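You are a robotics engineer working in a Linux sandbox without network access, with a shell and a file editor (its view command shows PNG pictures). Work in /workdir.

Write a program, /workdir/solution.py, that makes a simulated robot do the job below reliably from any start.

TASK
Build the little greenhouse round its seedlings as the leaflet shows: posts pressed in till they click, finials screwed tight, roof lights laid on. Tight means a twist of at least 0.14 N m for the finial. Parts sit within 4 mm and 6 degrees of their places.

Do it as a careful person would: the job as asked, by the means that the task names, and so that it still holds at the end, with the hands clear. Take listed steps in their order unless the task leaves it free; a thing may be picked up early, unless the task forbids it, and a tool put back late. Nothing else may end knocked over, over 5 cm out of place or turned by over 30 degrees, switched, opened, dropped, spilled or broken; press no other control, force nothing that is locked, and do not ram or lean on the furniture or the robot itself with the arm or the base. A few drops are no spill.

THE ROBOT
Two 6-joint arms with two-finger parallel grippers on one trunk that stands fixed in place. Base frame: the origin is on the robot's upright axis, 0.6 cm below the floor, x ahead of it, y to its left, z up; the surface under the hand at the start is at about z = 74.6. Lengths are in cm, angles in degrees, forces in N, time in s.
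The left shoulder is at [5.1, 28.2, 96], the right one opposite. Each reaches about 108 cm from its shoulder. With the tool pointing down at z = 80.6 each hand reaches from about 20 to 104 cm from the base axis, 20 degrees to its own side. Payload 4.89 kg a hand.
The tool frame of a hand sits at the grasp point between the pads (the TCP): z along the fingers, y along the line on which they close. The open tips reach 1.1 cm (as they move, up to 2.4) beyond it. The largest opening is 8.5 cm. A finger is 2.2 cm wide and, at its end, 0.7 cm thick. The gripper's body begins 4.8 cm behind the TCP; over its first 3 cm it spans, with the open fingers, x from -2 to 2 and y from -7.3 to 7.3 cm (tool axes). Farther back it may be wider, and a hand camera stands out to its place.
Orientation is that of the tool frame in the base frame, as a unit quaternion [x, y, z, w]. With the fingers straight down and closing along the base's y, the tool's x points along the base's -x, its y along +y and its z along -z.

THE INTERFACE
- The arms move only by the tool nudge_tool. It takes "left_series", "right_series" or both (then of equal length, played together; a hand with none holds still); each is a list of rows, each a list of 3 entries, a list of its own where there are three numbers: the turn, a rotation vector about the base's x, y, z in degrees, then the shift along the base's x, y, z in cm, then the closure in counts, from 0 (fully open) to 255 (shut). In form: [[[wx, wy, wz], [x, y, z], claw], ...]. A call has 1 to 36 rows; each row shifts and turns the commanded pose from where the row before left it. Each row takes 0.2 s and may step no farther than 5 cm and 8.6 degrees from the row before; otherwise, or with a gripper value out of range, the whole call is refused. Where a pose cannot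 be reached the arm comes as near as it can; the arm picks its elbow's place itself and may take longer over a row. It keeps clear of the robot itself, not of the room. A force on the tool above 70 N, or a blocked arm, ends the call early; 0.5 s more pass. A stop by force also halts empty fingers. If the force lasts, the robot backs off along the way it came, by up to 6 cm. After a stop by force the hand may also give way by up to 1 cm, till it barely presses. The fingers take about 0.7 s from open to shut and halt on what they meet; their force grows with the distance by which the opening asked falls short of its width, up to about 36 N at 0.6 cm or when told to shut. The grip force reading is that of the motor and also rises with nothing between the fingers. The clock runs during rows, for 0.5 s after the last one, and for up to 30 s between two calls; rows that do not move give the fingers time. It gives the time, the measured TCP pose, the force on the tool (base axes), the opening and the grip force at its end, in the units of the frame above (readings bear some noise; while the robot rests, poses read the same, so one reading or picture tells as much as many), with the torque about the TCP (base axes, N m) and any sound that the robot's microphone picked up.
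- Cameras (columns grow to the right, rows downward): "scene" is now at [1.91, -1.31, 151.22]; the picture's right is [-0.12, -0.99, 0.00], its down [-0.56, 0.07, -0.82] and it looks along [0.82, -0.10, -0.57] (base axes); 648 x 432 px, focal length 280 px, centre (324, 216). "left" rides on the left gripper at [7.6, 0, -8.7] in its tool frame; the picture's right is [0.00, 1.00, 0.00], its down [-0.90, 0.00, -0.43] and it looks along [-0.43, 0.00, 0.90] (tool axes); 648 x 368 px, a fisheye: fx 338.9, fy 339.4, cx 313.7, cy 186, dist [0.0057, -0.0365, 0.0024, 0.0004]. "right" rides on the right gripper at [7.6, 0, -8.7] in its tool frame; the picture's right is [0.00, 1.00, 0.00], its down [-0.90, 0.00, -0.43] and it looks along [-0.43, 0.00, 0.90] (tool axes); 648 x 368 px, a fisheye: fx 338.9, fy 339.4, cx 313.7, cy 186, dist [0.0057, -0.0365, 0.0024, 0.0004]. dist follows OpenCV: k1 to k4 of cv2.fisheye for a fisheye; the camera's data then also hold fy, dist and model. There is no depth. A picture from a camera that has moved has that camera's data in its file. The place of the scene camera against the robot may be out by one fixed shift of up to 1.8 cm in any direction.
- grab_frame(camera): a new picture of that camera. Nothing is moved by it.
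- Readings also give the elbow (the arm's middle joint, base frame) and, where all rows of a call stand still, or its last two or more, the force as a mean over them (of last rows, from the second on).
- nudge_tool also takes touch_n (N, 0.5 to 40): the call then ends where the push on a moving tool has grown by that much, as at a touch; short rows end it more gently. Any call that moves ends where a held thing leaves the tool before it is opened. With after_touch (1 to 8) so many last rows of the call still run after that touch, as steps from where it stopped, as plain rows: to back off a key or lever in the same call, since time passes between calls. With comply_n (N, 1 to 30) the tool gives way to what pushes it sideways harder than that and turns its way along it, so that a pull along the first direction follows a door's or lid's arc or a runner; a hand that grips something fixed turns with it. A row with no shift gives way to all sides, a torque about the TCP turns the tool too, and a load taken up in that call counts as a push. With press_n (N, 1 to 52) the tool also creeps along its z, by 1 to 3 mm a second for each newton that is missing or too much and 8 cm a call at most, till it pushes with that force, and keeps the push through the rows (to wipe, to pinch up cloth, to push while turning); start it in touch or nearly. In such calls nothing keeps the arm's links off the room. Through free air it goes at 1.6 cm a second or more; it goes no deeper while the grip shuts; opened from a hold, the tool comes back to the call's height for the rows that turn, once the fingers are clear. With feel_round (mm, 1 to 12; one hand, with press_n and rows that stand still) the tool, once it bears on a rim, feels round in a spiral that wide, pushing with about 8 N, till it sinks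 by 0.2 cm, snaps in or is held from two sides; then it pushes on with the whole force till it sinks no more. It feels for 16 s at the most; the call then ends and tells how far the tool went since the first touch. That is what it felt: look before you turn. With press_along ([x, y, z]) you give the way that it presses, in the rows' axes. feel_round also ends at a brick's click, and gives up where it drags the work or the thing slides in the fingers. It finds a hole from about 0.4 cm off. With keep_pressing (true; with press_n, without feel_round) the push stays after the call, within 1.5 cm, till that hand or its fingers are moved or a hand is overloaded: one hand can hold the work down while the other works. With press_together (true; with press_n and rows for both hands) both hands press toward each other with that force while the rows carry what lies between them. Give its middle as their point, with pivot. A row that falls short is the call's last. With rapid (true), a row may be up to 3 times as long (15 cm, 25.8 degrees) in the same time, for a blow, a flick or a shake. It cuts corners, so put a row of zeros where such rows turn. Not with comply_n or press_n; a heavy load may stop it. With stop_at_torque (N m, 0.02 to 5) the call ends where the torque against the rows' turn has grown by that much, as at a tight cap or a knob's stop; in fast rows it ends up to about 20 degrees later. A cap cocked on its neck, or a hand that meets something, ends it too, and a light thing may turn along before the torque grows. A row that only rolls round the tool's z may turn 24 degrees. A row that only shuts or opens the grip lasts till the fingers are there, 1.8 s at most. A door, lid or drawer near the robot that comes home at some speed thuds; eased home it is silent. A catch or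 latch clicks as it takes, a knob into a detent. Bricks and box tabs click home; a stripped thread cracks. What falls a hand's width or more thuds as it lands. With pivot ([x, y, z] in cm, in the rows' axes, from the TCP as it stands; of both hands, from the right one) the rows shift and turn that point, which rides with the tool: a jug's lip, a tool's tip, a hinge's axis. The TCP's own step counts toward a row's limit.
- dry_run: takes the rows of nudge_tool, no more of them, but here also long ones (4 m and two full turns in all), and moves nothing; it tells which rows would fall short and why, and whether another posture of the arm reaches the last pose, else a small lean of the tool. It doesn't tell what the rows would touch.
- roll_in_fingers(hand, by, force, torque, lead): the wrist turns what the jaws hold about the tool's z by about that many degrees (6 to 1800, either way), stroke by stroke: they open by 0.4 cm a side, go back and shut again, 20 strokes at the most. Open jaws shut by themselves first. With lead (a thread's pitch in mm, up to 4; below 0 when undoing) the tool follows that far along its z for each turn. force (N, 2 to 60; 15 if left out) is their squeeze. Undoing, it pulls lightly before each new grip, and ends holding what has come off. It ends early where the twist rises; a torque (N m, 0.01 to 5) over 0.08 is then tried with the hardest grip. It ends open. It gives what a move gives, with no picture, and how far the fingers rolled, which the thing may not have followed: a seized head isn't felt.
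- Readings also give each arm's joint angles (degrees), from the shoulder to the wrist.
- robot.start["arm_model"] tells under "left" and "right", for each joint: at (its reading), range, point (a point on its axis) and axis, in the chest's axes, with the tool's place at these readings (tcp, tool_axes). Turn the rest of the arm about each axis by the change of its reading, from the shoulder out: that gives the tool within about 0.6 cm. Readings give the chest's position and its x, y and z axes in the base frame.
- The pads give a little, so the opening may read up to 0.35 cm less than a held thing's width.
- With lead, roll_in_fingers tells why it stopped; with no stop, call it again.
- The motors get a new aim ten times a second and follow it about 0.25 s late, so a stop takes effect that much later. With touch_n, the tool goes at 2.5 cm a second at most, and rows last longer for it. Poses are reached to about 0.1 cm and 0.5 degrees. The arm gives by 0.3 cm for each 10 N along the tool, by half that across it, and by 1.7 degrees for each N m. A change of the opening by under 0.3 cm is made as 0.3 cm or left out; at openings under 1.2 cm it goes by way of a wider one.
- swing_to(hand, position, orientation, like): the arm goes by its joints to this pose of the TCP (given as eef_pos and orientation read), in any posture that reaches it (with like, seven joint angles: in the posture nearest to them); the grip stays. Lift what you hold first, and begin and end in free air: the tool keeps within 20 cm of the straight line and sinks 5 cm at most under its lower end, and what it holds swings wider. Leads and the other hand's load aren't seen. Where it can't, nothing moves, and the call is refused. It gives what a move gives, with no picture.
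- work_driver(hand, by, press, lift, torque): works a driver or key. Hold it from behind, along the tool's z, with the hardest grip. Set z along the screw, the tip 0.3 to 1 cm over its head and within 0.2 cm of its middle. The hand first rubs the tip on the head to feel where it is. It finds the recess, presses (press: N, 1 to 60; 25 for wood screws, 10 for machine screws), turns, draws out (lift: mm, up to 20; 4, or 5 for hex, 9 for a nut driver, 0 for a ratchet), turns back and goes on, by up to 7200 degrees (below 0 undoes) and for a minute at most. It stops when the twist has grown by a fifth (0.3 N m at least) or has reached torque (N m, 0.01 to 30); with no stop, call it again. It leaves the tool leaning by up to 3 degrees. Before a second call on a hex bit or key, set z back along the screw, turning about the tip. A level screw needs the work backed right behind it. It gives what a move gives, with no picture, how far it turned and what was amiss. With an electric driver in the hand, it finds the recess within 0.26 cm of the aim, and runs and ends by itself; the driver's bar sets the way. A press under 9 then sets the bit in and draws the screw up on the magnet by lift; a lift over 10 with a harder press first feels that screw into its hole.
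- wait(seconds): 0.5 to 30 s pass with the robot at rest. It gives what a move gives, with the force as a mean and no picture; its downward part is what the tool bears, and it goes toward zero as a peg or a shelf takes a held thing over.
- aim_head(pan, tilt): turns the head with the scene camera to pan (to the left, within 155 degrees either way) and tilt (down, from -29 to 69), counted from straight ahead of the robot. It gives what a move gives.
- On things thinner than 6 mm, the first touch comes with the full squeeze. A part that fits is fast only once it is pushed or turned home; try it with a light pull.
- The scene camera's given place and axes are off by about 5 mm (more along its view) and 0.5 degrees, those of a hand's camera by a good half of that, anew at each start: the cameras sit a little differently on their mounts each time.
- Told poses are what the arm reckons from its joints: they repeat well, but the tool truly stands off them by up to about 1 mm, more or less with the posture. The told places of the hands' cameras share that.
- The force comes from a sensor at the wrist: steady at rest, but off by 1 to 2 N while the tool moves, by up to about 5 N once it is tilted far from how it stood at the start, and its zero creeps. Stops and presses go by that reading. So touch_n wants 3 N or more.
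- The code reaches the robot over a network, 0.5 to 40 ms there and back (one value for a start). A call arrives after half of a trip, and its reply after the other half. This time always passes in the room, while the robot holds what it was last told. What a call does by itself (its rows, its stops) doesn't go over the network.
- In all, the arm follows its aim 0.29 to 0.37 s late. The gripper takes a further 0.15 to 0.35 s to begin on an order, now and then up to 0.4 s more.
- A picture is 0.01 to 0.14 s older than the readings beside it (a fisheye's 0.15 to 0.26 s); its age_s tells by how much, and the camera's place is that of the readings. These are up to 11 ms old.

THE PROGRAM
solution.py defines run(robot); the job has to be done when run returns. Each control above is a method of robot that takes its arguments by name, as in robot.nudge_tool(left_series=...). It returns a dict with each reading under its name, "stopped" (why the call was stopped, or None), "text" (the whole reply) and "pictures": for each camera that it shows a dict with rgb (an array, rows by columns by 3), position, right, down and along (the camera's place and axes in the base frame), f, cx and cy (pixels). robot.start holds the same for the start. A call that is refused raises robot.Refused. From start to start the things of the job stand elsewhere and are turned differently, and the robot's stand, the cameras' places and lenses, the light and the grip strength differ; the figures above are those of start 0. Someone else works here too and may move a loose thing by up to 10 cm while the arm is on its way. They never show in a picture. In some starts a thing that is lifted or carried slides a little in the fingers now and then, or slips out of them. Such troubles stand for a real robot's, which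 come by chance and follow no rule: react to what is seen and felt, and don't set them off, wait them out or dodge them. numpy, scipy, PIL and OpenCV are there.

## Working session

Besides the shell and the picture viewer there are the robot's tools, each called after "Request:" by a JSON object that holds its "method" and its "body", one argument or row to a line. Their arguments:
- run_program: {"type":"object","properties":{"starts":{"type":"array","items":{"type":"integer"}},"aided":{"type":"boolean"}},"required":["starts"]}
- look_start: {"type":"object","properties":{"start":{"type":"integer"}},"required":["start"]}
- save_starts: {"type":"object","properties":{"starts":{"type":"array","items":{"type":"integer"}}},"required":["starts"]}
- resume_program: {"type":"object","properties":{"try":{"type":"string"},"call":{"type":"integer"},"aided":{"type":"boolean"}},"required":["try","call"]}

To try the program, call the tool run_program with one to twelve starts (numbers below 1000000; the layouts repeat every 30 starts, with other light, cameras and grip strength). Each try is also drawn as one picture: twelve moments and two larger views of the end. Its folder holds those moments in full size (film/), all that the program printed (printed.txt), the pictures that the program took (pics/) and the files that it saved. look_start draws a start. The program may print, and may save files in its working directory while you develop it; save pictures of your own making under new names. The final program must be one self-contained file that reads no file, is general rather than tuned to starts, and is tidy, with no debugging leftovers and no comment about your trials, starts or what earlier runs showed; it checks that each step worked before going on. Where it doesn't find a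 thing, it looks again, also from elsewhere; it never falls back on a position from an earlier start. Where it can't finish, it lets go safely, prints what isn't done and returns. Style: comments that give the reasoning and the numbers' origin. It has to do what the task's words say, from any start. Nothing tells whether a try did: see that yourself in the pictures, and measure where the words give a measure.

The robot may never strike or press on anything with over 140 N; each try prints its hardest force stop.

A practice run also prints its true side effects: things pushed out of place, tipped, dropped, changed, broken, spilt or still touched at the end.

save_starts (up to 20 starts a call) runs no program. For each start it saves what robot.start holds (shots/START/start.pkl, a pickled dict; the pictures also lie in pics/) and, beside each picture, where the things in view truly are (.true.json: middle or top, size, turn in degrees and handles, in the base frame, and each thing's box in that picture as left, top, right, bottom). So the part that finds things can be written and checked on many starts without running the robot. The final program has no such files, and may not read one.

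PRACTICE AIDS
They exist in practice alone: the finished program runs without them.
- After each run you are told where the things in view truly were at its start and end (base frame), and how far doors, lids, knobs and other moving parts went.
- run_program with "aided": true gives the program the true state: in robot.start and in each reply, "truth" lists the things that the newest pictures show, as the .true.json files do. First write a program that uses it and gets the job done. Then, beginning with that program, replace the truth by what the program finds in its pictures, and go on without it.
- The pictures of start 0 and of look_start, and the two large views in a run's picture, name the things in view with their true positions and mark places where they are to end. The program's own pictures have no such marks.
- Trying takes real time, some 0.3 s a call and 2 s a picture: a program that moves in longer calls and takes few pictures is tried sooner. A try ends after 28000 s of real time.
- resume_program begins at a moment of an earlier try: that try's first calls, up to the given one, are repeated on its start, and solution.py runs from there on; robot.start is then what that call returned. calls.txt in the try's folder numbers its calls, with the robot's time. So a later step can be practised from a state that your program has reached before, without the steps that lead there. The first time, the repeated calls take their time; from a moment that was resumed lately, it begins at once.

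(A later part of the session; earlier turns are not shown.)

```bash
cd /workdir && cat src/00_head.py src/10_geometry.py src/20_shapes.py
```

```text
"""Builds the little greenhouse round its seedlings.

Lengths are in cm, angles in degrees; poses are 4x4 matrices.
"""
import itertools

import cv2
import numpy as np
from numpy.linalg import inv, norm
from scipy import ndimage
from scipy.spatial import ConvexHull
from scipy.spatial.transform import Rotation


# ---------------------------------------------------------------- geometry

def pose(shift=(0, 0, 0), turn=(0, 0, 0)):
    """The pose with this origin and this rotation vector."""
    T = np.eye(4)
    T[:3, :3] = Rotation.from_rotvec(np.radians(turn)).as_matrix()
    T[:3, 3] = shift
    return T


def upright(x=0, y=0, z=0, yaw=0):
    return pose((x, y, z), (0, 0, yaw))


def apply(T, points):
    return np.asarray(points) @ T[:3, :3].T + T[:3, 3]


def turn_of(T):
    return np.degrees(Rotation.from_matrix(T[:3, :3]).as_rotvec())


def yaw_of(T):
    return np.degrees(np.arctan2(T[1, 0], T[0, 0]))


def unit(v):
    return v / (norm(v, axis=-1, keepdims=True) + 1e-12)


def dot(a, b):
    return (a * b).sum(-1)


def ramp(value, zero, one):
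    return np.clip((value - zero) / (one - zero), 0, 1)


def box(paint, *spans):
    """A span is a pair of limits or half a width."""
    return paint, list(itertools.product(*[s if np.ndim(s) else (-s, s) for s in spans]))


def lathe(paint, profile, x=0, y=0, sides=16):
    """An upright round solid from (radius, height) pairs."""
    angles = (np.arange(sides) + 0.5) * 2 * np.pi / sides
    grow = 2 / (1 + np.cos(np.pi / sides))      # the polygon straddles the circle
    return paint, [(x + grow * r * np.cos(a), y + grow * r * np.sin(a), z)
                   for r, z in profile for a in angles]


def slab(paint, outline, half):
    """An outline in x and z, drawn out along y."""
    return paint, [(x, y, z) for x, z in outline for y in (-half, half)]


class Shape:
    """A union of painted convex solids, with sample points along their edges."""

    def __init__(self, *solids, spacing=0.3):
        planes, edges, self.starts = [], [], []
        self.paints = np.array([PAINTS.index(paint) for paint, _ in solids])
        self.corners = np.vstack([points for _, points in solids]).astype(float)
        self.middle = (self.corners.min(0) + self.corners.max(0)) / 2
        self.radius = norm(self.corners - self.middle, axis=1).max()
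        for paint, (_, points) in zip(self.paints, solids):
            hull = ConvexHull(points)
            self.starts.append(len(planes))
            planes += list(np.unique(hull.equations.round(6), axis=0))
            for i, j in ((i, j) for i, near in enumerate(hull.neighbors) for j in near if i < j):
                one, other = hull.equations[[i, j], :3]
                if one @ other < 0.9999:
                    a, b = hull.points[np.intersect1d(hull.simplices[i], hull.simplices[j])]
                    count = int(np.clip(round(norm(b - a) / spacing), 1, 16))
                    edges += [[*(a + (b - a) * (k + 1) / (count + 1)), *unit(b - a), *one, *other, paint]
                              for k in range(count)]
        self.planes = np.array(planes, np.float32)
        self.edges = np.array(edges)
        # A thinned-out set of edge points and corners, for keeping clear of other things.
        points = np.vstack([self.corners, self.edges[:, :3]])
        self.rim = points[np.unique(np.floor(points / 1.1), axis=0, return_index=True)[1]]

    def cast(self, origin, rays):
        """The distance to the first hit of each ray (inf for a miss), and the paint there."""
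        slope = rays.astype(np.float32) @ self.planes[:, :3].T + np.float32(1e-12)
        depth = -(self.planes @ [*origin, 1]).astype(np.float32) / slope
        enter = np.maximum.reduceat(np.where(slope < 0, depth, -np.inf), self.starts, axis=1)
        leave = np.minimum.reduceat(np.where(slope > 0, depth, np.inf), self.starts, axis=1)
        enter[(enter > leave) | (enter < 0)] = np.inf
        return enter.min(1), self.paints[enter.argmin(1)]

    def distance(self, points, down):
        """Roughly how far points lie outside; all that is below a solid counts as inside it."""
        heights = points.astype(np.float32) @ self.planes[:, :3].T + self.planes[:, 3]
        heights[:, self.planes[:, :3] @ down > 0.8] = -np.inf
        return np.maximum.reduceat(heights, self.starts, axis=1).min(1)


# ---------------------------------------------------------------- the kit
# All sizes and colours are measured from the hand cameras' pictures. A part's origin is the
# middle of the face it stands on, x its length, y its thickness.

# A colour is (log brightness, log red/green, log green/blue): shade changes only the first.
COLOURS = {
    'table': (4.73, 0.27, 0.35), 'wood': (5.0, 0.24, 0.34), 'red': (4.46, 0.37, 0.2), 'dark': (3.5, 0.3, 0.19),
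    'green': (4.4, -0.26, 0.23), 'white': (5.39, 0.03, 0.03), 'glass': (4.8, 0.06, 0.12), 'clay': (4.4, 0.51, 0.32),
    'soil': (3.87, 0.18, 0.15), 'brass': (5.0, 0.05, 0.65), 'steel': (5.0, 0.05, 0.08), 'black': (4.0, 0.05, 0.04),
    'leaf': (4.6, -0.35, 0.7), 'paper': (5.0, 0.06, 0.1), 'other': (0, 0, 0)}
PAINTS = list(COLOURS)
BOTH = (-1, 1)
SOCKETS = [(9.8 * i, 6.3 * j) for i in BOTH for j in BOTH]
SEATS = [(0, 0)] + [(6 * i, 2.8 * j) for i in BOTH for j in BOTH]
DECK = 2.4                  # top of the plinth
EAVES = DECK + 10           # top of the posts
RIDGE = EAVES + 4.7         # top of the gables


def pane_shape(half):
    return Shape(box('glass', half, 0.2, (0, 9.8)), box('white', half + 0.005, 0.205, (9.79, 9.805)), spacing=0.15)


SHAPES = {
    'plinth': Shape(box('red', 11.8, 8.3, (0, 0.6)), box('red', 11.4, 7.9, (0, DECK)),
                    *[box('dark', (x - 0.62, x + 0.62), (y - 0.62, y + 0.62), (DECK, DECK + 0.005))
                      for x, y in SOCKETS],
                    *[lathe('dark', [(1.8, DECK), (1.8, DECK + 0.005)], x, y) for x, y in SEATS]),
    'pot': Shape(lathe('clay', [(1.5, 0), (2.0, 3.1)]), lathe('clay', [(2.12, 3.1), (2.12, 4)], sides=24),
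                 lathe('soil', [(1.83, 4), (1.83, 4.005)], sides=24),
                 lathe('leaf', [(0.3, 4.6), (1.6, 5.3), (1.2, 6.1)], sides=8)),
    'post': Shape(box('green', 0.5, 0.5, (0, 10)), box('wood', 0.6, 0.6, (-1.2, 0)),
                  *[box('green', (0.35 * i, 0.9 * i), (0.35 * j, 0.9 * j), (0, 10)) for i in BOTH for j in BOTH],
                  lathe('wood', [(0.3, 10), (0.3, 10.8)], sides=10)),
    'long pane': pane_shape(9.25),
    'short pane': pane_shape(5.75),
    'gable': Shape(slab('green', [(i * x, z) for i in BOTH for x, z in ((7.5, 0), (7.5, 1.05), (1.2, 4.7))], 0.9),
                   *[slab('green', [(i * x, z) for x, z in
                                    ((7.4, 0), (7.5, 1.05), (7.85, 1.7), (8.6, 1.3), (8.6, 0))], 0.9) for i in BOTH],
                   lathe('steel', [(0.3, 4.7), (0.3, 6.6)], sides=10)),
    'beam': Shape(box('green', 11.2, 1.2, (0, 1)),
                  *[lathe('dark', [(0.38, 1), (0.38, 1.005)], 9.8 * i, sides=10) for i in BOTH]),
    'finial': Shape(lathe('brass', [(1.1, 0), (1.1, 1.2)], sides=24),
                    lathe('brass', [(0.45, 1.2), (0.45, 1.9), (0.05, 2.7)], sides=8)),
    'roof light': Shape(box('white', 10.7, 3.5, (0.6, 1.2)), box('white', 8.5, 2, (0, 0.6)),
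                        *[box('glass', (0.82 * i, 8.12 * i), 2.6, (1.2, 1.205)) for i in BOTH],
                        lathe('wood', [(0.72, 1.2), (0.72, 2.8)], sides=12)),
    'post rack': Shape(box('table', 10, 2.2, (0, 1.7))),
    'pane rack': Shape(box('table', 6.5, 9, (0, 0.6)),
                       *[box('table', 6, (y - 1.1, y + 1.1), (0, 2.4)) for y in (-6.75, -2.25, 2.25, 6.75)]),
    # From the middle of its foot; only the lowest strip is looked for.
    'leaflet': Shape(slab('paper', [(0, 0), (1.6, 0), (1.6, 4)], 20.5),
                     slab('other', [(1.6, 0), (1.6, 4), (11, 30), (22, 0)], 21)),
    # Another kit lies on and beyond this mat, with brass parts of its own.
    'mat': Shape(box('green', 17.2, 13.6, (0, 0.3)), box('other', 15.5, 12, (0, 4))),
    # From the front right corner; a wall stands at that end.
    'table': Shape(box('table', (0, 68), (0, 180), (-3, 0)), box('other', (-40, 90), (-20, -2), (-50, 150)),
                   box('other', (0, 68), (130, 180), (0, 6))),
}
RACKS = {'post rack': [('post', upright(x, 0, 1.7)) for x in (-7.5, -2.5, 2.5, 7.5)],
         'pane rack': [('short pane' if y < 0 else 'long pane', upright(0, y, 0.6)) for y in (-6.75, -2.25, 2.25, 6.75)]}


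def tip_reach(width):
    """How far the finger tips stand beyond the TCP: they swing on links 5.7 cm long."""
    return np.sqrt(5.715 ** 2 - (width / 2 - 0.49) ** 2) - 3.255


def fingers_shape(width):
    """The pads exactly, for they show how the camera sits, and the links behind them roughly."""
    y, z, solids = width / 2, tip_reach(width), []
    for i in BOTH:
        solids += [box('black', 0.97, (i * (y - 0.02), i * (y + 0.79)), (z - 3.6, z - 0.07)),
                   box('other', 0.7, (i * (y + 0.7), i * (y + 1.5)), (z - 4, z - 0.6)),
                   ('other', [(x, i * b, c) for x in (-1.9, 1.9) for b, c in
                              ((y + 0.6, z - 3.7), (y + 3, z - 3.9), (6.5, -7), (0.6, -7))])]
    return Shape(*solids, spacing=0.2)


class Thing:
    """Something in the room. With a parent (a rack, the plinth, a hand) it moves along with that."""

    def __init__(self, kind, T=None, parent=None, shape=None):
        self.kind, self.parent = kind, parent
        self.local = np.eye(4) if T is None else T
        self.shape = shape or SHAPES[kind]

    @property
    def T(self):
        return self.parent.T @ self.local if self.parent else self.local

    @T.setter
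    def T(self, T):
        self.local = inv(self.parent.T) @ T if self.parent else T

    def attach(self, parent):
        T = self.T
        self.parent = parent
        self.T = T


def cast(things, origin, rays):
    """The distance and paint of the first thing on each ray."""
    depth, paint = np.full(len(rays), np.inf), np.full(len(rays), PAINTS.index('other'))
    for thing in things:
        T, shape = thing.T, thing.shape
        toward = apply(T, shape.middle) - origin
        near = np.flatnonzero(toward @ toward - (rays @ toward) ** 2 < shape.radius ** 2)
        if len(near):
            hit, hit_paint = shape.cast(apply(inv(T), origin), rays[near] @ T[:3, :3])
            first = hit < depth[near]
            depth[near[first]], paint[near[first]] = hit[first], hit_paint[first]
    return depth, paint


def gaps(things, points, most=3.0):
    """How far each point is from the things, and from the space beneath them."""
    result = np.full(len(points), most)
    for thing in things:
        T, shape = thing.T, thing.shape
        near = np.flatnonzero(norm((points - apply(T, shape.middle))[:, :2], axis=1) < shape.radius + most)
        if len(near):
            result[near] = np.minimum(result[near], shape.distance(apply(inv(T), points[near]), -T[2, :3]))
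    return result


def family(thing, things):
    return [thing] + [t for t in things if t.parent is thing]
```

```bash
cd /workdir && cat src/30_edges.py src/40_search.py
```

```text
# ---------------------------------------------------------------- measuring by outlines

TRUST = np.array([0.25, 1, 1], np.float32)      # hue counts for more than brightness
SHADES = np.array(list(COLOURS.values())) * TRUST
VAGUE = PAINTS.index('leaf')                    # from this paint on, solids are too rough to give outlines


class View:
    """A picture from a hand's fisheye camera."""

    def __init__(self, picture, hand):
        self.hand, self.rgb = hand, np.ascontiguousarray(picture['rgb'])
        axes = np.column_stack([picture['right'], picture['down'], picture['along']])
        self.told = pose(picture['position'], turn_of(axes))
        self.focal = np.array([picture['f'], picture['fy']])
        self.centre = np.array([picture['cx'], picture['cy']])
        self.lens = [*picture['dist'][::-1], 1]
        self.fingers = Thing('fingers', hand.T, shape=fingers_shape(hand.width))
        logs = np.log(cv2.GaussianBlur(self.rgb.astype(np.float32), (0, 0), 0.7) + 12)
        self.image = logs @ np.array([[1 / 3, 1, 0], [1 / 3, -1, 1], [1 / 3, 0, -1]], np.float32) * TRUST
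        # The table top serves as the grey card for exposure and colour cast.
        for _ in range(2):
            tint = (self.image[::4, ::4] - SHADES[0]).reshape(-1, 3)
            tint = tint[(abs(tint) < (0.25, 0.09, 0.09)).all(1)]
            if len(tint) > 500:
                self.image -= np.median(tint, axis=0)

    @property
    def T(self):
        return self.told @ self.hand.mount

    def project(self, points):
        local = apply(inv(self.T), points)
        radius = np.hypot(local[..., 0], local[..., 1]) + 1e-9
        angle = np.minimum(np.arctan2(radius, local[..., 2]), 1.4)
        return local[..., :2] * (angle * np.polyval(self.lens, angle ** 2) / radius)[..., None] * self.focal + self.centre

    def shows(self, pixels, border=4):
        """The lens leaves the picture's corners black beyond about 330 px from its centre."""
        size = np.array(self.rgb.shape[1::-1])
        return ((pixels > border) & (pixels < size - 1 - border)).all(-1) & (norm(pixels - self.centre, axis=-1) < 320)


class Outline:
    """The visible outline of a thing in a view, and how the picture's colour changes across it."""

    STEP = 0.5      # px between the samples across an edge

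    def __init__(self, view, thing, things, reach):
        self.view, self.thing, self.reach = view, thing, reach
        T, edges = thing.T, thing.shape.edges
        sight = edges[:, :3] - apply(inv(T), view.T[:3, 3])
        normals = edges[:, 6:12].reshape(-1, 2, 3)
        facing = -dot(unit(sight)[:, None], normals)
        low, high, sharp = facing.min(1), facing.max(1), dot(normals[:, 0], normals[:, 1]) < 0.7
        # A face seen at a glancing angle mirrors the table, so there the outline is the edge before it.
        glancing = sharp & (low >= 0) & (low < 0.25) & (high > 0.5)
        keep = (glancing | (low < 0) & (high > 0.12 * sharp)) & view.shows(view.project(apply(T, edges[:, :3])))
        away = normals[np.arange(len(edges)), facing.argmin(1)]
        edges, sight, glancing = edges[keep], sight[keep], glancing[keep]
        out = unit(np.cross(sight, edges[:, 3:6]))
        out *= np.sign(dot(out, away[keep]))[:, None]
        # One ray grazes the edge, to see if it is hidden; two pass 1.7 px to either side of it.
        rays = np.vstack([unit(unit(sight) + k * out) for k in (1e-4, -0.005, 0.005)]) @ T[:3, :3].T
        depth, paint = (a.reshape(3, -1) for a in cast([view.fingers, *things], view.T[:3, 3], rays))
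        paint[2, glancing & (paint[2] == paint[1])] = 0
        step = SHADES[paint[1]] - SHADES[paint[2]]
        keep = ((depth[0] > norm(sight, axis=1) - np.where(paint[0] == 0, 0.6, 0.1)) & (paint[1] == edges[:, 12])
                & (norm(step, axis=1) > 0.12) & (paint[1:] < VAGUE).all(0))
        self.points, self.paints, step = edges[keep, :3], paint[1:, keep].T, step[keep]
        self.pixels = view.project(apply(T, self.points))
        along = unit(view.project(apply(T, self.points + 0.01 * edges[keep, 3:6])) - self.pixels)
        across = view.project(apply(T, self.points + 0.01 * out[keep])) - self.pixels
        self.across = unit(across - along * dot(across, along)[:, None])
        self.steps = np.arange(-reach, reach + 0.1, self.STEP)
        self.contrast = np.zeros((len(self.points), len(self.steps)))
        if len(self.points):
            wider = np.arange(-reach - 1, reach + 1.1, self.STEP)
            line = self.pixels[:, None] + self.across[:, None] * wider[:, None]
            colour = sum(cv2.remap(view.image, (line + k * along[:, None]).astype(np.float32), None,
                                   cv2.INTER_LINEAR, borderMode=cv2.BORDER_REPLICATE) for k in (-1, 0, 1)) / 3
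            inside = dot(colour, (step / dot(step, step)[:, None])[:, None])
            self.contrast = inside[:, :-4] - inside[:, 4:]      # share of the expected step, over 2 px
        # Every crest of the contrast is a place where the edge may be.
        before, at, after = self.contrast[:, :-2], self.contrast[:, 1:-1], self.contrast[:, 2:]
        crest = (at > before) & (at >= after)
        self.places = self.steps[1:-1] + crest * self.STEP / 2 * (before - after) / np.minimum(before - 2 * at + after, -1e-9)
        self.strength = crest * ramp(at, 0.08, 0.4)

    def offsets(self):
        """How far the modelled outline has moved outward since the picture was sampled, in px."""
        return dot(self.view.project(apply(self.thing.T, self.points)) - self.pixels, self.across)


def align(pairs, things, place, spread):
    """Fits the parameters of place(x), which are expected within `spread` of 0, so that the outlines of
    the (view, thing) pairs fall on edges. Returns x, its uncertainty, and the share of outline found."""
    spread = np.array(spread, float)
    x, random = np.zeros(len(spread)), np.random.default_rng(0)
    for reach, tolerances in ((20, (2.5, 1.5, 1)), (4, (1, 0.8, 0.8))):
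        place(x * spread)
        outlines = [Outline(view, thing, things, reach) for view, thing in pairs]
        places = np.vstack([o.places for o in outlines])
        strength = np.vstack([o.strength for o in outlines])
        if len(places) < 8:
            place(0 * spread)
            return Fit(0 * spread, spread, 0, outlines)
        slopes = []
        for axis in np.eye(len(x)):
            place((x + 0.01 * axis) * spread)
            slopes.append(np.concatenate([o.offsets() for o in outlines]) / 0.01)
        slopes, rows, move = np.array(slopes).T, np.arange(len(places)), 0 * x
        if reach > 4:
            # Neighbouring edges are easily mistaken, so first draw many poses and keep the best.
            for scale, blur in ((1, 4), (0.4, 3), (0.15, 2)):
                bell = np.exp(-0.5 * (np.arange(-3 * blur, 3 * blur + 1) / blur) ** 2)
                support = np.exp(ndimage.grey_dilation(np.log(strength + 1e-6), structure=np.log(bell)[None]))
                draws = move + scale * np.vstack([0 * x, random.normal(size=(600, len(x)))])
                columns = np.rint((draws @ slopes.T + reach) / Outline.STEP - 1).astype(int)
                score = support[rows, np.clip(columns, 0, support.shape[1] - 1)].mean(1)
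                move = draws[np.argmax(score - 0.004 * dot(draws, draws))]
        for tolerance in np.repeat(tolerances, 2):
            misses = places - (slopes @ move)[:, None]
            weights = strength * np.exp(-0.5 * (misses / tolerance) ** 2)
            best = weights.argmax(1)
            weight = weights[rows, best]
            information = slopes.T @ (slopes * weight[:, None]) + np.eye(len(x))
            move = np.linalg.solve(information, slopes.T @ (weight * places[rows, best]) - x)
        x += move
    place(x * spread)
    return Fit(x * spread, np.sqrt(np.diag(inv(information))) * spread, np.mean(weight > 0.15), outlines)


class Fit:
    def __init__(self, change, doubt, share, outlines):
        self.change, self.doubt, self.share, self.outlines = change, doubt, share, outlines
        self.count = sum(len(o.points) for o in outlines)


def refit(thing, views, things, spread, about=None):
    """Corrects the pose of a thing, with all that rides on it. `spread` holds three shifts and three
    turns, in the axes of the pose `about` (by default the thing's own)."""
    start = thing.T
    about = start if about is None else about
    rest = inv(about) @ start

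    def place(x):
        thing.T = about @ pose(x[:3], x[3:]) @ rest

    riders = [t for t in family(thing, things) if t is thing or t.kind != 'pot']     # pots sit loosely
    return align([(view, t) for view in views for t in riders], things, place, spread)


# ---------------------------------------------------------------- finding things by their colour

CELL = 0.4
TELLING_PAINT = {'leaflet': 'paper', 'plinth': 'red', 'pot': 'leaf', 'finial': 'brass',
                 'mat': 'green', 'post rack': 'green', 'post': 'green', 'gable': 'green', 'beam': 'green',
                 'pane rack': 'white', 'long pane': 'white', 'short pane': 'white', 'roof light': 'white'}


def likeness(view, paint):
    """For each pixel: how much it looks like the paint, and whether the fingers leave it free."""
    light, red, yellow = np.moveaxis(view.image / TRUST, -1, 0)
    pale = ramp(abs(red), 0.17, 0.11) * ramp(yellow, 0.22, 0.14)
    like = {'table': ramp(red, 0.1, 0.16) * ramp(yellow - red, -0.07, -0.02) * ramp(yellow - red, 0.26, 0.2),
            'red': ramp(red - yellow, 0.02, 0.08) * ramp(red, 0.15, 0.22) * ramp(light, 3.8, 4.1),
            'green': ramp(red, 0.05, -0.1) * ramp(yellow, 0.5, 0.4) * ramp(yellow, 0, 0.06),
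            'leaf': ramp(red, 0, -0.15) * ramp(yellow, 0.36, 0.46),
            'brass': ramp(yellow - red, 0.18, 0.3) * ramp(red, -0.05, 0.03),
            'white': pale * ramp(light, 4.85, 5.15),
            'paper': pale * ramp(light, 4.2, 4.5)}[paint]
    free = np.ones(like.shape, np.float32)
    points = view.fingers.shape.edges[:, :3]
    for side in BOTH:
        pixels = view.project(apply(view.fingers.T, points[side * points[:, 1] > 0]))
        cv2.fillConvexPoly(free, cv2.convexHull(pixels.astype(np.int32)), 0)
    return np.dstack([like * free, free]).astype(np.float32)


def layers(views, paint, xs, ys, heights):
    """For each height, a map of how much the views agree that this paint is there."""
    likes, result = [likeness(view, paint) for view in views], {}
    for z in heights:
        points = np.stack(np.meshgrid(xs, ys, z, indexing='ij'), -1)[:, :, 0]
        total = np.zeros((len(xs), len(ys), 2))
        for view, like in zip(views, likes):
            pixels = view.project(points)
            weight = view.shows(pixels) * (40 / norm(points - view.T[:3, 3], axis=-1)) ** 4
            total += cv2.remap(like, pixels.astype(np.float32), None, cv2.INTER_LINEAR) * weight[..., None]
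        result[z] = (total[..., 0] / (total[..., 1] + 1e-3)).astype(np.float32)
    return result


def pattern(things):
    """The paint of things that stand at the origin, and points just inside and just outside it."""
    paint = TELLING_PAINT[things[0].kind]
    size = max(norm(apply(t.T, t.shape.corners)[:, :2], axis=1).max() for t in things) + 2
    axis = np.arange(-size, size, CELL)
    eye = np.array([0, 0, 2000.0])
    rays = unit(np.stack(np.meshgrid(axis, axis, 0, indexing='ij'), -1).reshape(-1, 3) - eye)
    depth, seen = (a.reshape(len(axis), -1) for a in cast(things, eye, rays))
    inside = seen == PAINTS.index(paint)
    distance, nearest = ndimage.distance_transform_edt(~inside, CELL, return_indices=True)
    points = eye + rays.reshape(len(axis), -1, 3) * depth[tuple(nearest)][..., None]
    unknown = np.isfinite(depth) & (seen == PAINTS.index('other'))
    random = np.random.default_rng(0)
    return paint, [random.permutation(points[mask])[:120] for mask in (
        inside & (ndimage.distance_transform_edt(inside | unknown, CELL) < 1.3),
        (distance > 0.7) & (distance < 1.3) & ~unknown)]


def candidates(views, paint, sets, centre, span, yaws):
    """Where within `span` of `centre` a pattern shows, the best first: (score from 0 to 1, pose)."""
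    points = np.vstack(sets)
    weights = np.concatenate([np.full(len(s), sign / len(s), np.float32) for s, sign in zip(sets, (1, -1))])
    heights = centre[2] + np.round(points[:, 2] * 2) / 2
    cells = [np.rint(apply(upright(yaw=yaw), points)[:, :2] / CELL).astype(int) for yaw in yaws]
    low, high = np.min(cells, (0, 1)), np.max(cells, (0, 1))
    half = np.ceil(np.array(span) / CELL).astype(int)
    xs, ys = (centre[k] + CELL * np.arange(low[k] - half[k], high[k] + half[k] + 1) for k in (0, 1))
    maps = layers(views, paint, xs, ys, set(heights))
    scores = np.zeros((len(yaws), *(2 * half + 1)), np.float32)
    for score, offsets in zip(scores, cells):
        for (i, j), z, weight in zip(offsets - low, heights, weights):
            score += weight * maps[z][i:i + score.shape[0], j:j + score.shape[1]]
    best = scores.max(0)
    peaks = np.argwhere((best == ndimage.maximum_filter(best, 7)) & (best > 0.12))
    return [(best[i, j], upright(*(centre[:2] + CELL * ([i, j] - half)), centre[2], yaws[scores[:, i, j].argmax()]))
            for i, j in sorted(peaks, key=lambda p: -best[tuple(p)])[:30]]


class Scene:
    """What is known to be on the table."""

    def __init__(self):
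        self.table = Thing('table')
        self.things = [self.table]

    @property
    def level(self):
        return self.table.T[2, 3]

    def others(self, *things):
        return [t for t in self.things if t not in things and t.parent not in things]

    def on_table(self, points, margin=0):
        return (apply(inv(self.table.T), points)[..., :2] > margin).all(-1) & (
            apply(inv(self.table.T), points)[..., 0] < 66 - margin)

    def find_table(self, views, level):
        """By its front edge and its right end."""
        sets = [np.array([(d, y, 0) for y in range(2, 112, 2)] + [(x, d, 0) for x in range(2, 50)]) for d in (0.6, -0.6)]
        found = candidates(views, 'table', sets, np.array([60, -70, level]), (22, 35), np.arange(-15, 15, 0.5))
        if not found or found[0][0] < 0.4:
            return False
        self.table.T = found[0][1]
        return True

    def find_bystanders(self, views):
        for kind, middle in (('leaflet', (46, 64, 0)), ('mat', (24, 128, 0))):
            found = candidates(views, *pattern([Thing(kind)]), apply(self.table.T, middle), (15, 30),
                               yaw_of(self.table.T) + np.arange(-20, 21, 2))
            self.things += [Thing(kind, T) for score, T in found[:1] if score > 0.4]

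    def calibrate(self, views):
        """Fits how the cameras sit on their mounts, the table's height and all places together."""
        hands = list(dict.fromkeys(view.hand for view in views))
        loose = [t for t in self.things if not t.parent and t is not self.table]
        table, starts = self.table.T, [t.T for t in loose]
        mounts = [hand.mount for hand in hands]

        def place(x):
            self.table.T = upright(z=x[0]) @ table
            threes = iter(x[1:].reshape(-1, 3))
            for hand, mount in zip(hands, mounts):
                hand.mount = mount @ pose(next(threes), next(threes))
            for thing, start, (dx, dy, yaw) in zip(loose, starts, threes):
                thing.T = start @ upright(dx, dy, x[0], yaw)

        crisp = [t for t in self.things if t.kind not in ('table', 'leaflet', 'mat', 'pot', 'finial')]
        pairs = [(view, t) for view in views for t in [view.fingers, *crisp]]
        return align(pairs, self.things, place, [0.4] + [0.25] * 6 * len(hands) + [0.3, 0.3, 1] * len(loose))

    def seek(self, thing, views, centre=None, span=(42, 68), height=0):
        """Looks for a thing round `centre`, or all over the table, and says whether it is found."""
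        centre = apply(self.table.T, (33, 64, 0)) if centre is None else np.array([*centre[:2], self.level])
        group, others, before, found = family(thing, self.things), self.others(thing), thing.T, []
        yaws = [0] if thing.kind in ('pot', 'finial') else np.arange(0, 360 if thing.kind == 'pane rack' else 180, 3)
        thing.T = np.eye(4)
        for score, T in candidates(views, *pattern(group), centre, span, yaws):
            thing.T = T
            foot = apply(T, 0.7 * thing.shape.edges[:, :3] + 0.3 * thing.shape.middle)
            foot[:, 2] = self.level + 0.2
            if len(found) < 5 and self.on_table(T[:3, 3]) and np.mean(gaps(others, foot) < 0) < 0.25:
                fit = refit(thing, views, self.things, (0.3, 0.3, height, 0, 0, 1.5))
                found.append((score * fit.share, thing.T, score, fit))
        self.log = sorted(found, key=lambda f: -f[0])
        quality, thing.T = max([(0.15, before)] + [f[:2] for f in found], key=lambda f: f[0])
        return quality > 0.15

    def add(self, kind, views, height=0):
        thing = Thing(kind)
        self.things += [thing] + [Thing(part, T, thing) for part, T in RACKS.get(kind, [])]
        if self.seek(thing, views, height=height):
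            return thing
        self.things = self.others(thing)
```

```bash
cd /workdir && cat src/50_arm.py src/60_plan.py
```

```text
# ---------------------------------------------------------------- the arms

SIDES = {'left': 1, 'right': -1}
FULL_STRETCH = 80.8         # upper arm and forearm together are 81.7 long
DOWN = pose(turn=(0, 180, 0))


def arm_base(side):
    return np.array([6, 42 * side, 96])


def posture(side, T):
    """For tool poses: the distance from shoulder to wrist, the last joint's angle, and the three wrist
    joints' places. The link lengths are those of the robot's arm model."""
    x, z = T[..., :3, 0], T[..., :3, 2]
    third = T[..., :3, 3] - 24.2 * z
    dx, dy = np.moveaxis((third - arm_base(side))[..., :2], -1, 0)
    swing = np.arctan2(dy, dx) + side * np.arcsin(np.minimum(1, 13.4 / np.hypot(dx, dy)))
    aside = np.stack([-np.sin(swing), np.cos(swing), 0 * swing], -1)
    back = unit(np.cross(aside, z))
    second = third + 10 * back
    first = second + 13.4 * side * aside
    roll = np.degrees(np.arctan2(dot(np.cross(back, x), z), dot(back, x)))
    return norm(first - arm_base(side), axis=-1), roll, np.stack([first, second, third], -2)


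def raised(T, height):
    return upright(z=height) @ T


def within_reach(side, T):
    """The pose, drawn toward the shoulder if the arm is too short for it."""
    step = upright(*0.2 * unit((arm_base(side) - T[:3, 3])[:2]))
    for _ in range(300):
        if posture(side, T)[0] <= FULL_STRETCH:
            break
        T = step @ T
    return T


def between(side, start, end, step):
    """Poses along a straight line, no more than a row apart; the last joint keeps off its stop."""
    rolls = posture(side, start)[1], posture(side, end)[1]
    count = max(1, int(np.ceil(norm(end[:3, 3] - start[:3, 3]) / step)), int(abs(rolls[1] - rolls[0]) / 9))
    while True:
        way = [start]
        for share in np.arange(1, count + 1) / count:
            T = start + share * (end - start)
            z = T[:3, 2] = unit(T[:3, 2])
            wrist = posture(side, T)[2]
            x = apply(pose(turn=z * np.interp(share, (0, 1), rolls)), unit(wrist[1] - wrist[2]))
            T[:3, :2] = np.column_stack([x, np.cross(z, x)])
            way.append(T)
        if all(norm(turn_of(b @ inv(a))) < 8.4 for a, b in zip(way, way[1:])):
            return way[1:]
        count += 1


def gripper_points(shut, opened):
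    """Points on the fingers, between two openings, and half a cm outside the rest of the hand."""
    tip, y = tip_reach(shut), opened / 2
    fingers = [(x, b, z) for x in (-1.1, -0.4, 0.4, 1.1) for b, z in (
        (y, tip), (y + 0.8, tip), (y + 1.4, tip - 0.7), (y + 1.5, tip - 2.2))]
    links = [(x, b, z) for x in (-2.2, -0.8, 0.8, 2.2) for b, z in (
        (y + 0.8, tip - 3.7), (y + 2, tip - 3.6), (y + 3.4, tip - 3.8), (y / 2 + 5, -4), (7.2, -6.5))]
    body = [(4.3 * np.cos(a), 4.3 * np.sin(a), z) for a in np.arange(12) * np.pi / 6 for z in (-7.5, -12, -17)]
    camera = itertools.product((-6.5, 6, 8.2, 10.3), (-2.8, -1, 1, 2.8), (-7.4, -12.5))
    return np.array([(x, i * b, z) for x, b, z in fingers + links for i in BOTH] + body + list(camera))


WRIST_HOUSING = 6.5 * np.array([(0, 0, -1)] + [(r * np.cos(a), r * np.sin(a), z) for a in np.arange(8) * np.pi / 4
                                               for r, z in ((0.7, -0.7), (1, 0))])


def arm_points(side, T, points):
    return np.vstack([apply(T, points), *(posture(side, T)[2][:, None] + WRIST_HOUSING)])


class Trouble(Exception):
    """A step has not worked."""


class Hand:
    def __init__(self, robot, name):
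        self.robot, self.name, self.side = robot, name, SIDES[name]
        self.mount = np.eye(4)      # the camera's true pose against its told one
        self.closure, self.load = 0, None
        self.note(robot.start)

    def note(self, reply):
        self.reply = reply
        turn = Rotation.from_quat(reply[self.name + '_orientation']).as_rotvec(degrees=True)
        self.T = pose(reply[self.name + '_eef_pos'], turn)
        self.width = reply[self.name + '_width']
        self.force = np.array(reply[self.name + '_force'])
        return reply['stopped']

    def play(self, way, **options):
        """Runs through the poses, a row each; returns why it stopped early, if so. The rows start from
        the measured pose, so every move also makes good what the one before missed."""
        rows = [[turn_of(b @ inv(a)).tolist(), (b - a)[:3, 3].tolist(), self.closure]
                for a, b in zip([self.T, *way], way)]
        for first in range(0, len(rows), 36):
            stopped = self.note(self.robot.nudge_tool(**{self.name + '_series': rows[first:first + 36]}, **options))
            if stopped:
                return stopped

    def move(self, *stations, step=3.5):
        """A move through free air, with a last row to come to rest in."""
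        way = [T for a, b in zip([self.T, *stations], stations) for T in between(self.side, a, b, step)]
        stopped = self.play(way + way[-1:])
        if stopped:
            raise Trouble(stopped)

    def feel(self, goal, step=0.15, force=4):
        """A slow move that ends at a touch; says whether it touched."""
        return bool(self.play(between(self.side, self.T, goal, step), touch_n=force))

    def settle(self, goal, points=((0, 0, 0),), within=0.06):
        """Corrects until these points, in the tool's frame, are where the goal has them."""
        for _ in range(4):
            if norm((apply(goal, points) - apply(self.T, points)) * (1, 1, 0.4), axis=1).max() < within:
                break
            self.play(between(self.side, self.T, goal, 2))

    def open_to(self, width):
        self.closure = int(np.clip(round(255 * (1 - width / 8.5)), 0, 255))
        self.play([self.T])

    def look(self):
        return View(self.robot.grab_frame(camera=self.name)['pictures'][self.name], self)


# ---------------------------------------------------------------- planning

class Handling:
    """How a kind of part is held.

    folds: how many turns about its upright leave it looking the same.
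    entry: how far it slides down into its place.
    low:   the height above its foot that the finger tips go down to.
    bite:  how far above the tips it is pinched.
    spots: where it can be pinched: x, y, the side that the camera is on, and its width there.
    """

    def __init__(self, folds, entry, low, bite, spots, tilts=(0, 10, 20, 30)):
        self.entry = entry
        self.turns = np.array([upright(yaw=360 * k / folds) for k in range(folds)])
        self.grasps, self.widths, self.tilts = [], [], []
        for (x, y, yaw, width), tilt in itertools.product(spots, tilts):
            # Tilting about the closing line brings the wrist nearer; a shallow pinch then
            # moves toward the pads' lower corner.
            T, tip = upright(x, y, 0, yaw + 180) @ pose(turn=(0, -tilt, 0)) @ DOWN, tip_reach(width)
            T[:2, 3] -= T[:2, :3] @ (max(0, 1.1 - bite) * min(1, tilt / 30), 0, tip - bite)
            T[2, 3] = low - T[2, :3] @ (1.1, 0, tip)
            self.grasps.append(T)
            self.widths.append(width)
            self.tilts.append(tilt)


# Long parts are pinched off their middle, so that the camera, 7.7 cm to the side, sees one end go in.
FAR = (0, 10, 20, 30, 40, 50)
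HANDLING = {
    'plinth': Handling(2, 0, 1.5, 0.5, [(6, 0, yaw, 2) for yaw in (0, 180)] + [
        (9.6, y, yaw, 3.6) for y in (-2.8, 2.8) for yaw in (90, 270)], (0, 10, 20)),
    'pot': Handling(24, 1.2, 2.2, 1.2, [(0, 0, 0, 4.22)], FAR),
    'post': Handling(4, 1.2, 7.0, 1.5, [(0, 0, 0, 1.8)]),
    'long pane': Handling(2, 10, 7.0, 1.5, [(5.75, 0, 0, 0.4)]),
    'short pane': Handling(2, 10, 7.0, 1.5, [(2.25, 0, 0, 0.4)]),
    'gable': Handling(2, 0.8, 1.4, 1.4, [(1.5, 0, 0, 1.8)]),
    'beam': Handling(2, 1.9, 0.25, 0.4, [(3.2, 0, 0, 2.4)]),
    'finial': Handling(24, 0.9, 0.3, 0.45, [(0, 0, 0, 2.2)], FAR),
    'roof light': Handling(2, 1.2, 1.5, 0.6, [(0, 0, yaw, 1.47) for yaw in range(0, 180, 30)], FAR),
}
SLOPE = pose((0, 4.38, EAVES + 2.86), (-30, 0, 0)) @ upright(z=-0.6)
# The leaflet's steps: the kind of part, and its places on the plinth.
STEPS = {
    'pot': [upright(x, y, DECK - 1.2) for x, y in SEATS],
    'post': [upright(x, y, DECK) for x, y in SOCKETS],
    'long pane': [upright(0, 6.3 * i, DECK) for i in BOTH],
    'short pane': [upright(9.8 * i, 0, DECK, 90) for i in BOTH],
    'gable': [upright(9.8 * i, 0, EAVES, 90) for i in BOTH],
    'beam': [upright(0, 0, RIDGE)],
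    'finial': [upright(9.8 * i, 0, RIDGE + 1) for i in BOTH],
    'roof light': [SLOPE, upright(yaw=180) @ SLOPE],
}
APPROACH = 4.5      # from this far above a grasp the open fingers are clear of any part


def efforts(scene, kind, poses, building=False):
    """How awkward it is to hold a part at each of these poses, by pose, arm, grasp and turn of the
    part; inf where the arm is too short, or would meet the wall."""
    handling = HANDLING[kind]
    poses = np.asarray(poses)[:, None] @ handling.turns
    result = np.empty((len(poses), 2, len(handling.grasps), len(handling.turns)), np.float32)
    for g, (grasp, pinch_tilt) in enumerate(zip(handling.grasps, handling.tilts)):
        T = raised(poses @ grasp, max(APPROACH, handling.entry + 2) if building else APPROACH)
        tilt = np.degrees(np.arccos(np.clip(-T[..., 2, 2], -1, 1)))
        for a, side in enumerate(SIDES.values()):
            stretch, roll, wrist = posture(side, T)
            cost = (tilt / 25) ** 2 + pinch_tilt / 40 + abs(roll) / 300 + 1.5 * ramp(stretch, 76, 80) ** 2
            cost[(stretch > FULL_STRETCH - 0.6) | (abs(roll) > 160) | (tilt > 51)
                 | (apply(inv(scene.table.T), wrist)[..., 1].min(-1) < 6)] = np.inf
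            # A finial is screwed about the tool's axis, so that has to be its own.
            result[:, a, g] = np.inf if building and kind == 'finial' and pinch_tilt else cost
    return result


def crowding(things, side, T, width, slack):
    """The cost of having little room round the hand; inf if it would touch."""
    points = arm_points(side, T, gripper_points(width, width + 2 * slack))
    gap = gaps([t for t in things if t.kind != 'table'], points).min()
    return np.inf if gap < 0.12 or gaps(things[:1], points).min() < 0.1 else 3 * ramp(gap, 1.2, 0) ** 2


def cheapest(costs, extra, most=400):
    """The index with the least cost + extra(index), and that sum. Extras are dear, so few are asked for."""
    best = None, np.inf
    for flat in np.argsort(costs, axis=None)[:most]:
        index = np.unravel_index(flat, np.shape(costs))
        if costs[index] >= best[1]:
            break
        best = min(best, (index, costs[index] + extra(*index)), key=lambda b: b[1])
    return best


class Carry:
    """The best arm and grasp to bring a part from one pose to another; cost is inf if there is none.
    A slide keeps the part's ends as they are, where a carry may swap them."""

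    def __init__(self, scene, part, start, end, building=False, slide=False, busy=None):
        handling, things = HANDLING[part.kind], scene.others(part)
        costs = [efforts(scene, part.kind, [start])[0], efforts(scene, part.kind, [end], building)[0]]
        if slide:
            costs = [sum(costs) / 2] * 2
        chosen = {}

        def extra(a, g):
            def room(T, slack):
                return crowding(things, list(SIDES.values())[a], T @ handling.grasps[g], handling.widths[g], slack)

            take = cheapest(costs[0][a, g], lambda t: room(start @ handling.turns[t], 0.7))
            put = take if slide else cheapest(costs[1][a, g], lambda t: room(end @ handling.turns[t], 0.5))
            chosen[a, g] = take[0], put[0]
            return take[1] + put[1] - least[a, g]

        least = costs[0].min(-1) + costs[1].min(-1)
        index, self.cost = cheapest(least + [[0.7 * (name != busy)] for name in SIDES], extra)
        if index:
            self.arm = list(SIDES)[index[0]]
            self.grasp, self.width = handling.grasps[index[1]], handling.widths[index[1]]
            self.take_turn, self.put_turn = (handling.turns[t] for t in chosen[index])


def footprint(scene, things, move=np.eye(4)):
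    """Points round the things, just above the table, after this move."""
    points = np.vstack([apply(move @ t.T, t.shape.rim) for t in things])
    points[:, 2] = scene.level + 0.1
    return points


def in_the_way(scene, thing, goal):
    """What a thing would meet if it slid to the goal, or leave without room for the fingers, and the
    points that it sweeps."""
    start, turn = thing.T, yaw_of(inv(thing.T) @ goal)
    moves = [pose(share * (goal - start)[:3, 3]) @ start @ upright(yaw=share * turn) @ inv(start)
             for share in np.linspace(0, 1, 9)]
    swept = [footprint(scene, family(thing, scene.things), move) for move in moves]
    met = []
    for other in scene.others(thing, scene.table):
        before, least, after = (sideways_gap(other, points) for points in (swept[0], np.vstack(swept), swept[-1]))
        loose = other.kind in STEPS and not other.parent
        if least < min(1, before - 0.05) or loose and after < min(3.2, before - 0.05):
            met.append(other)
    return met, np.vstack(swept)


def sideways_gap(thing, points):
    """The least distance, seen from above, between a thing and the points."""
    hull = ConvexHull(apply(thing.T, thing.shape.corners)[:, :2], qhull_options='QJ').equations
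    return (points[:, :2] @ hull[:, :2].T + hull[:, 2]).max(1).min()


def spare_place(scene, part, goals, avoid):
    """A free place on the table, off the points to avoid, that a part can be brought to and from
    which it can go on to one of its goals."""
    yaws = [0] if len(HANDLING[part.kind].turns) > 4 else range(0, 180, 30)
    spots = np.array([scene.table.T @ upright(x, y, 0, yaw)
                      for x in np.arange(4, 42, 2) for y in np.arange(10, 116, 2) for yaw in yaws])
    others = scene.others(part, scene.table)

    def room(T):
        stand_in = Thing(part.kind, T)
        foot = footprint(scene, [stand_in])
        near = [t for t in others if norm((apply(t.T, t.shape.middle) - T[:3, 3])[:2]) < t.shape.radius + part.shape.radius + 4]
        gap = min([sideways_gap(stand_in, avoid)] + [sideways_gap(t, foot) for t in near])
        return np.inf if gap < 2.5 else 2 * ramp(gap, 5, 2.5)

    spots = spots[[scene.on_table(apply(T, part.shape.corners), 2.5).all() and norm((T - part.T)[:2, 3]) > 1 for T in spots]]
    there = efforts(scene, part.kind, spots).min(-1)
    now = efforts(scene, part.kind, [part.T]).min(-1)
    later = efforts(scene, part.kind, goals, building=True).min((0, -1))
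    costs = (now + there).min((1, 2)) + (there + later).min((1, 2)) + norm(spots[:, :2, 3] - part.T[:2, 3], axis=1) / 30

    def extra(i):
        cost = room(spots[i])
        return cost if cost == np.inf else cost + Carry(scene, part, part.T, spots[i]).cost - (now[0] + there[i]).min()

    index, _ = cheapest(costs, extra, 4000)
    return index and spots[index]


def shifts(thing, xs, ys, yaws):
    """Poses round a thing's own, and the cost of moving it so far."""
    grid = np.array(list(itertools.product(xs, ys, yaws)))
    poses = np.array([upright(x, y) @ thing.T @ upright(yaw=yaw) for x, y, yaw in grid])
    return poses, norm(grid[:, :2], axis=1) / 3 + abs(grid[:, 2]) / 20 + 2 * grid.any(1)


def best_shift(scene, thing, handle, poses, costs, serves=lambda: True):
    """The best of these poses that a thing can be slid to by its handle, once loose parts are cleared."""
    def extra(i):
        start, cost = thing.T, 0
        if not np.allclose(poses[i], start):
            met, swept = in_the_way(scene, thing, poses[i])
            if not scene.on_table(swept, 1.5).all() or any(t.parent or t.kind not in STEPS for t in met):
                return np.inf
            cost = 4 * len(met) + Carry(scene, handle, handle.T, poses[i] @ inv(start) @ handle.T, slide=True).cost / 3
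        thing.T = poses[i]
        good = cost < np.inf and serves()
        thing.T = start
        return cost if good else np.inf

    index, _ = cheapest(costs, extra, 3000)
    return index and poses[index]


def building_site(scene, plinth):
    """Where the plinth has to stand for the arms to reach every place on it."""
    sites, costs = shifts(plinth, range(-26, 4, 2), range(-10, 26, 2), range(-75, 91, 15))
    for kind, places in STEPS.items():
        parts = [t.T for t in scene.things if t.kind == kind]
        take = np.minimum(efforts(scene, kind, parts).min(-1), 4).mean(0) if parts else np.zeros((2, 1))
        if kind == 'post' or 'pane' in kind:
            # These cannot be stood on the table to change hands; the rack can at best be drawn nearer.
            nearest = [t.T for t in scene.things if t.kind == kind.replace('long', 'short')]
            reached = np.isfinite(efforts(scene, kind, [upright(-4) @ T for T in nearest] if 'pane' in kind else nearest).min(-1))
            take = take + 30 * ~reached.all(0)
        for place in places[:1] if kind == 'pot' else places:
            put = efforts(scene, kind, sites @ place, building=True).min(-1)
            costs = costs + (take + put).min((1, 2)) / 2
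    return best_shift(scene, plinth, plinth, sites, costs)


def rack_site(scene, handle, house):
    """Where the pane rack has to be drawn, by the pane that serves as its handle, for all panes to be reached."""
    rack = handle.parent
    sites, costs = shifts(rack, range(-14, 2), range(-6, 22, 2), range(-40, 71, 10))
    jobs = [(pane, house @ place) for pane in family(rack, scene.things)[1:] for place in STEPS[pane.kind]]
    for pane, place in jobs:
        take = efforts(scene, pane.kind, sites @ pane.local).min(-1)
        costs = costs + (take + efforts(scene, pane.kind, [place], building=True).min(-1)).min((1, 2)) / len(jobs)
    return best_shift(scene, rack, handle, sites, costs,
                      lambda: all(Carry(scene, pane, pane.T, place, building=True).cost < np.inf for pane, place in jobs[::-1]))
```

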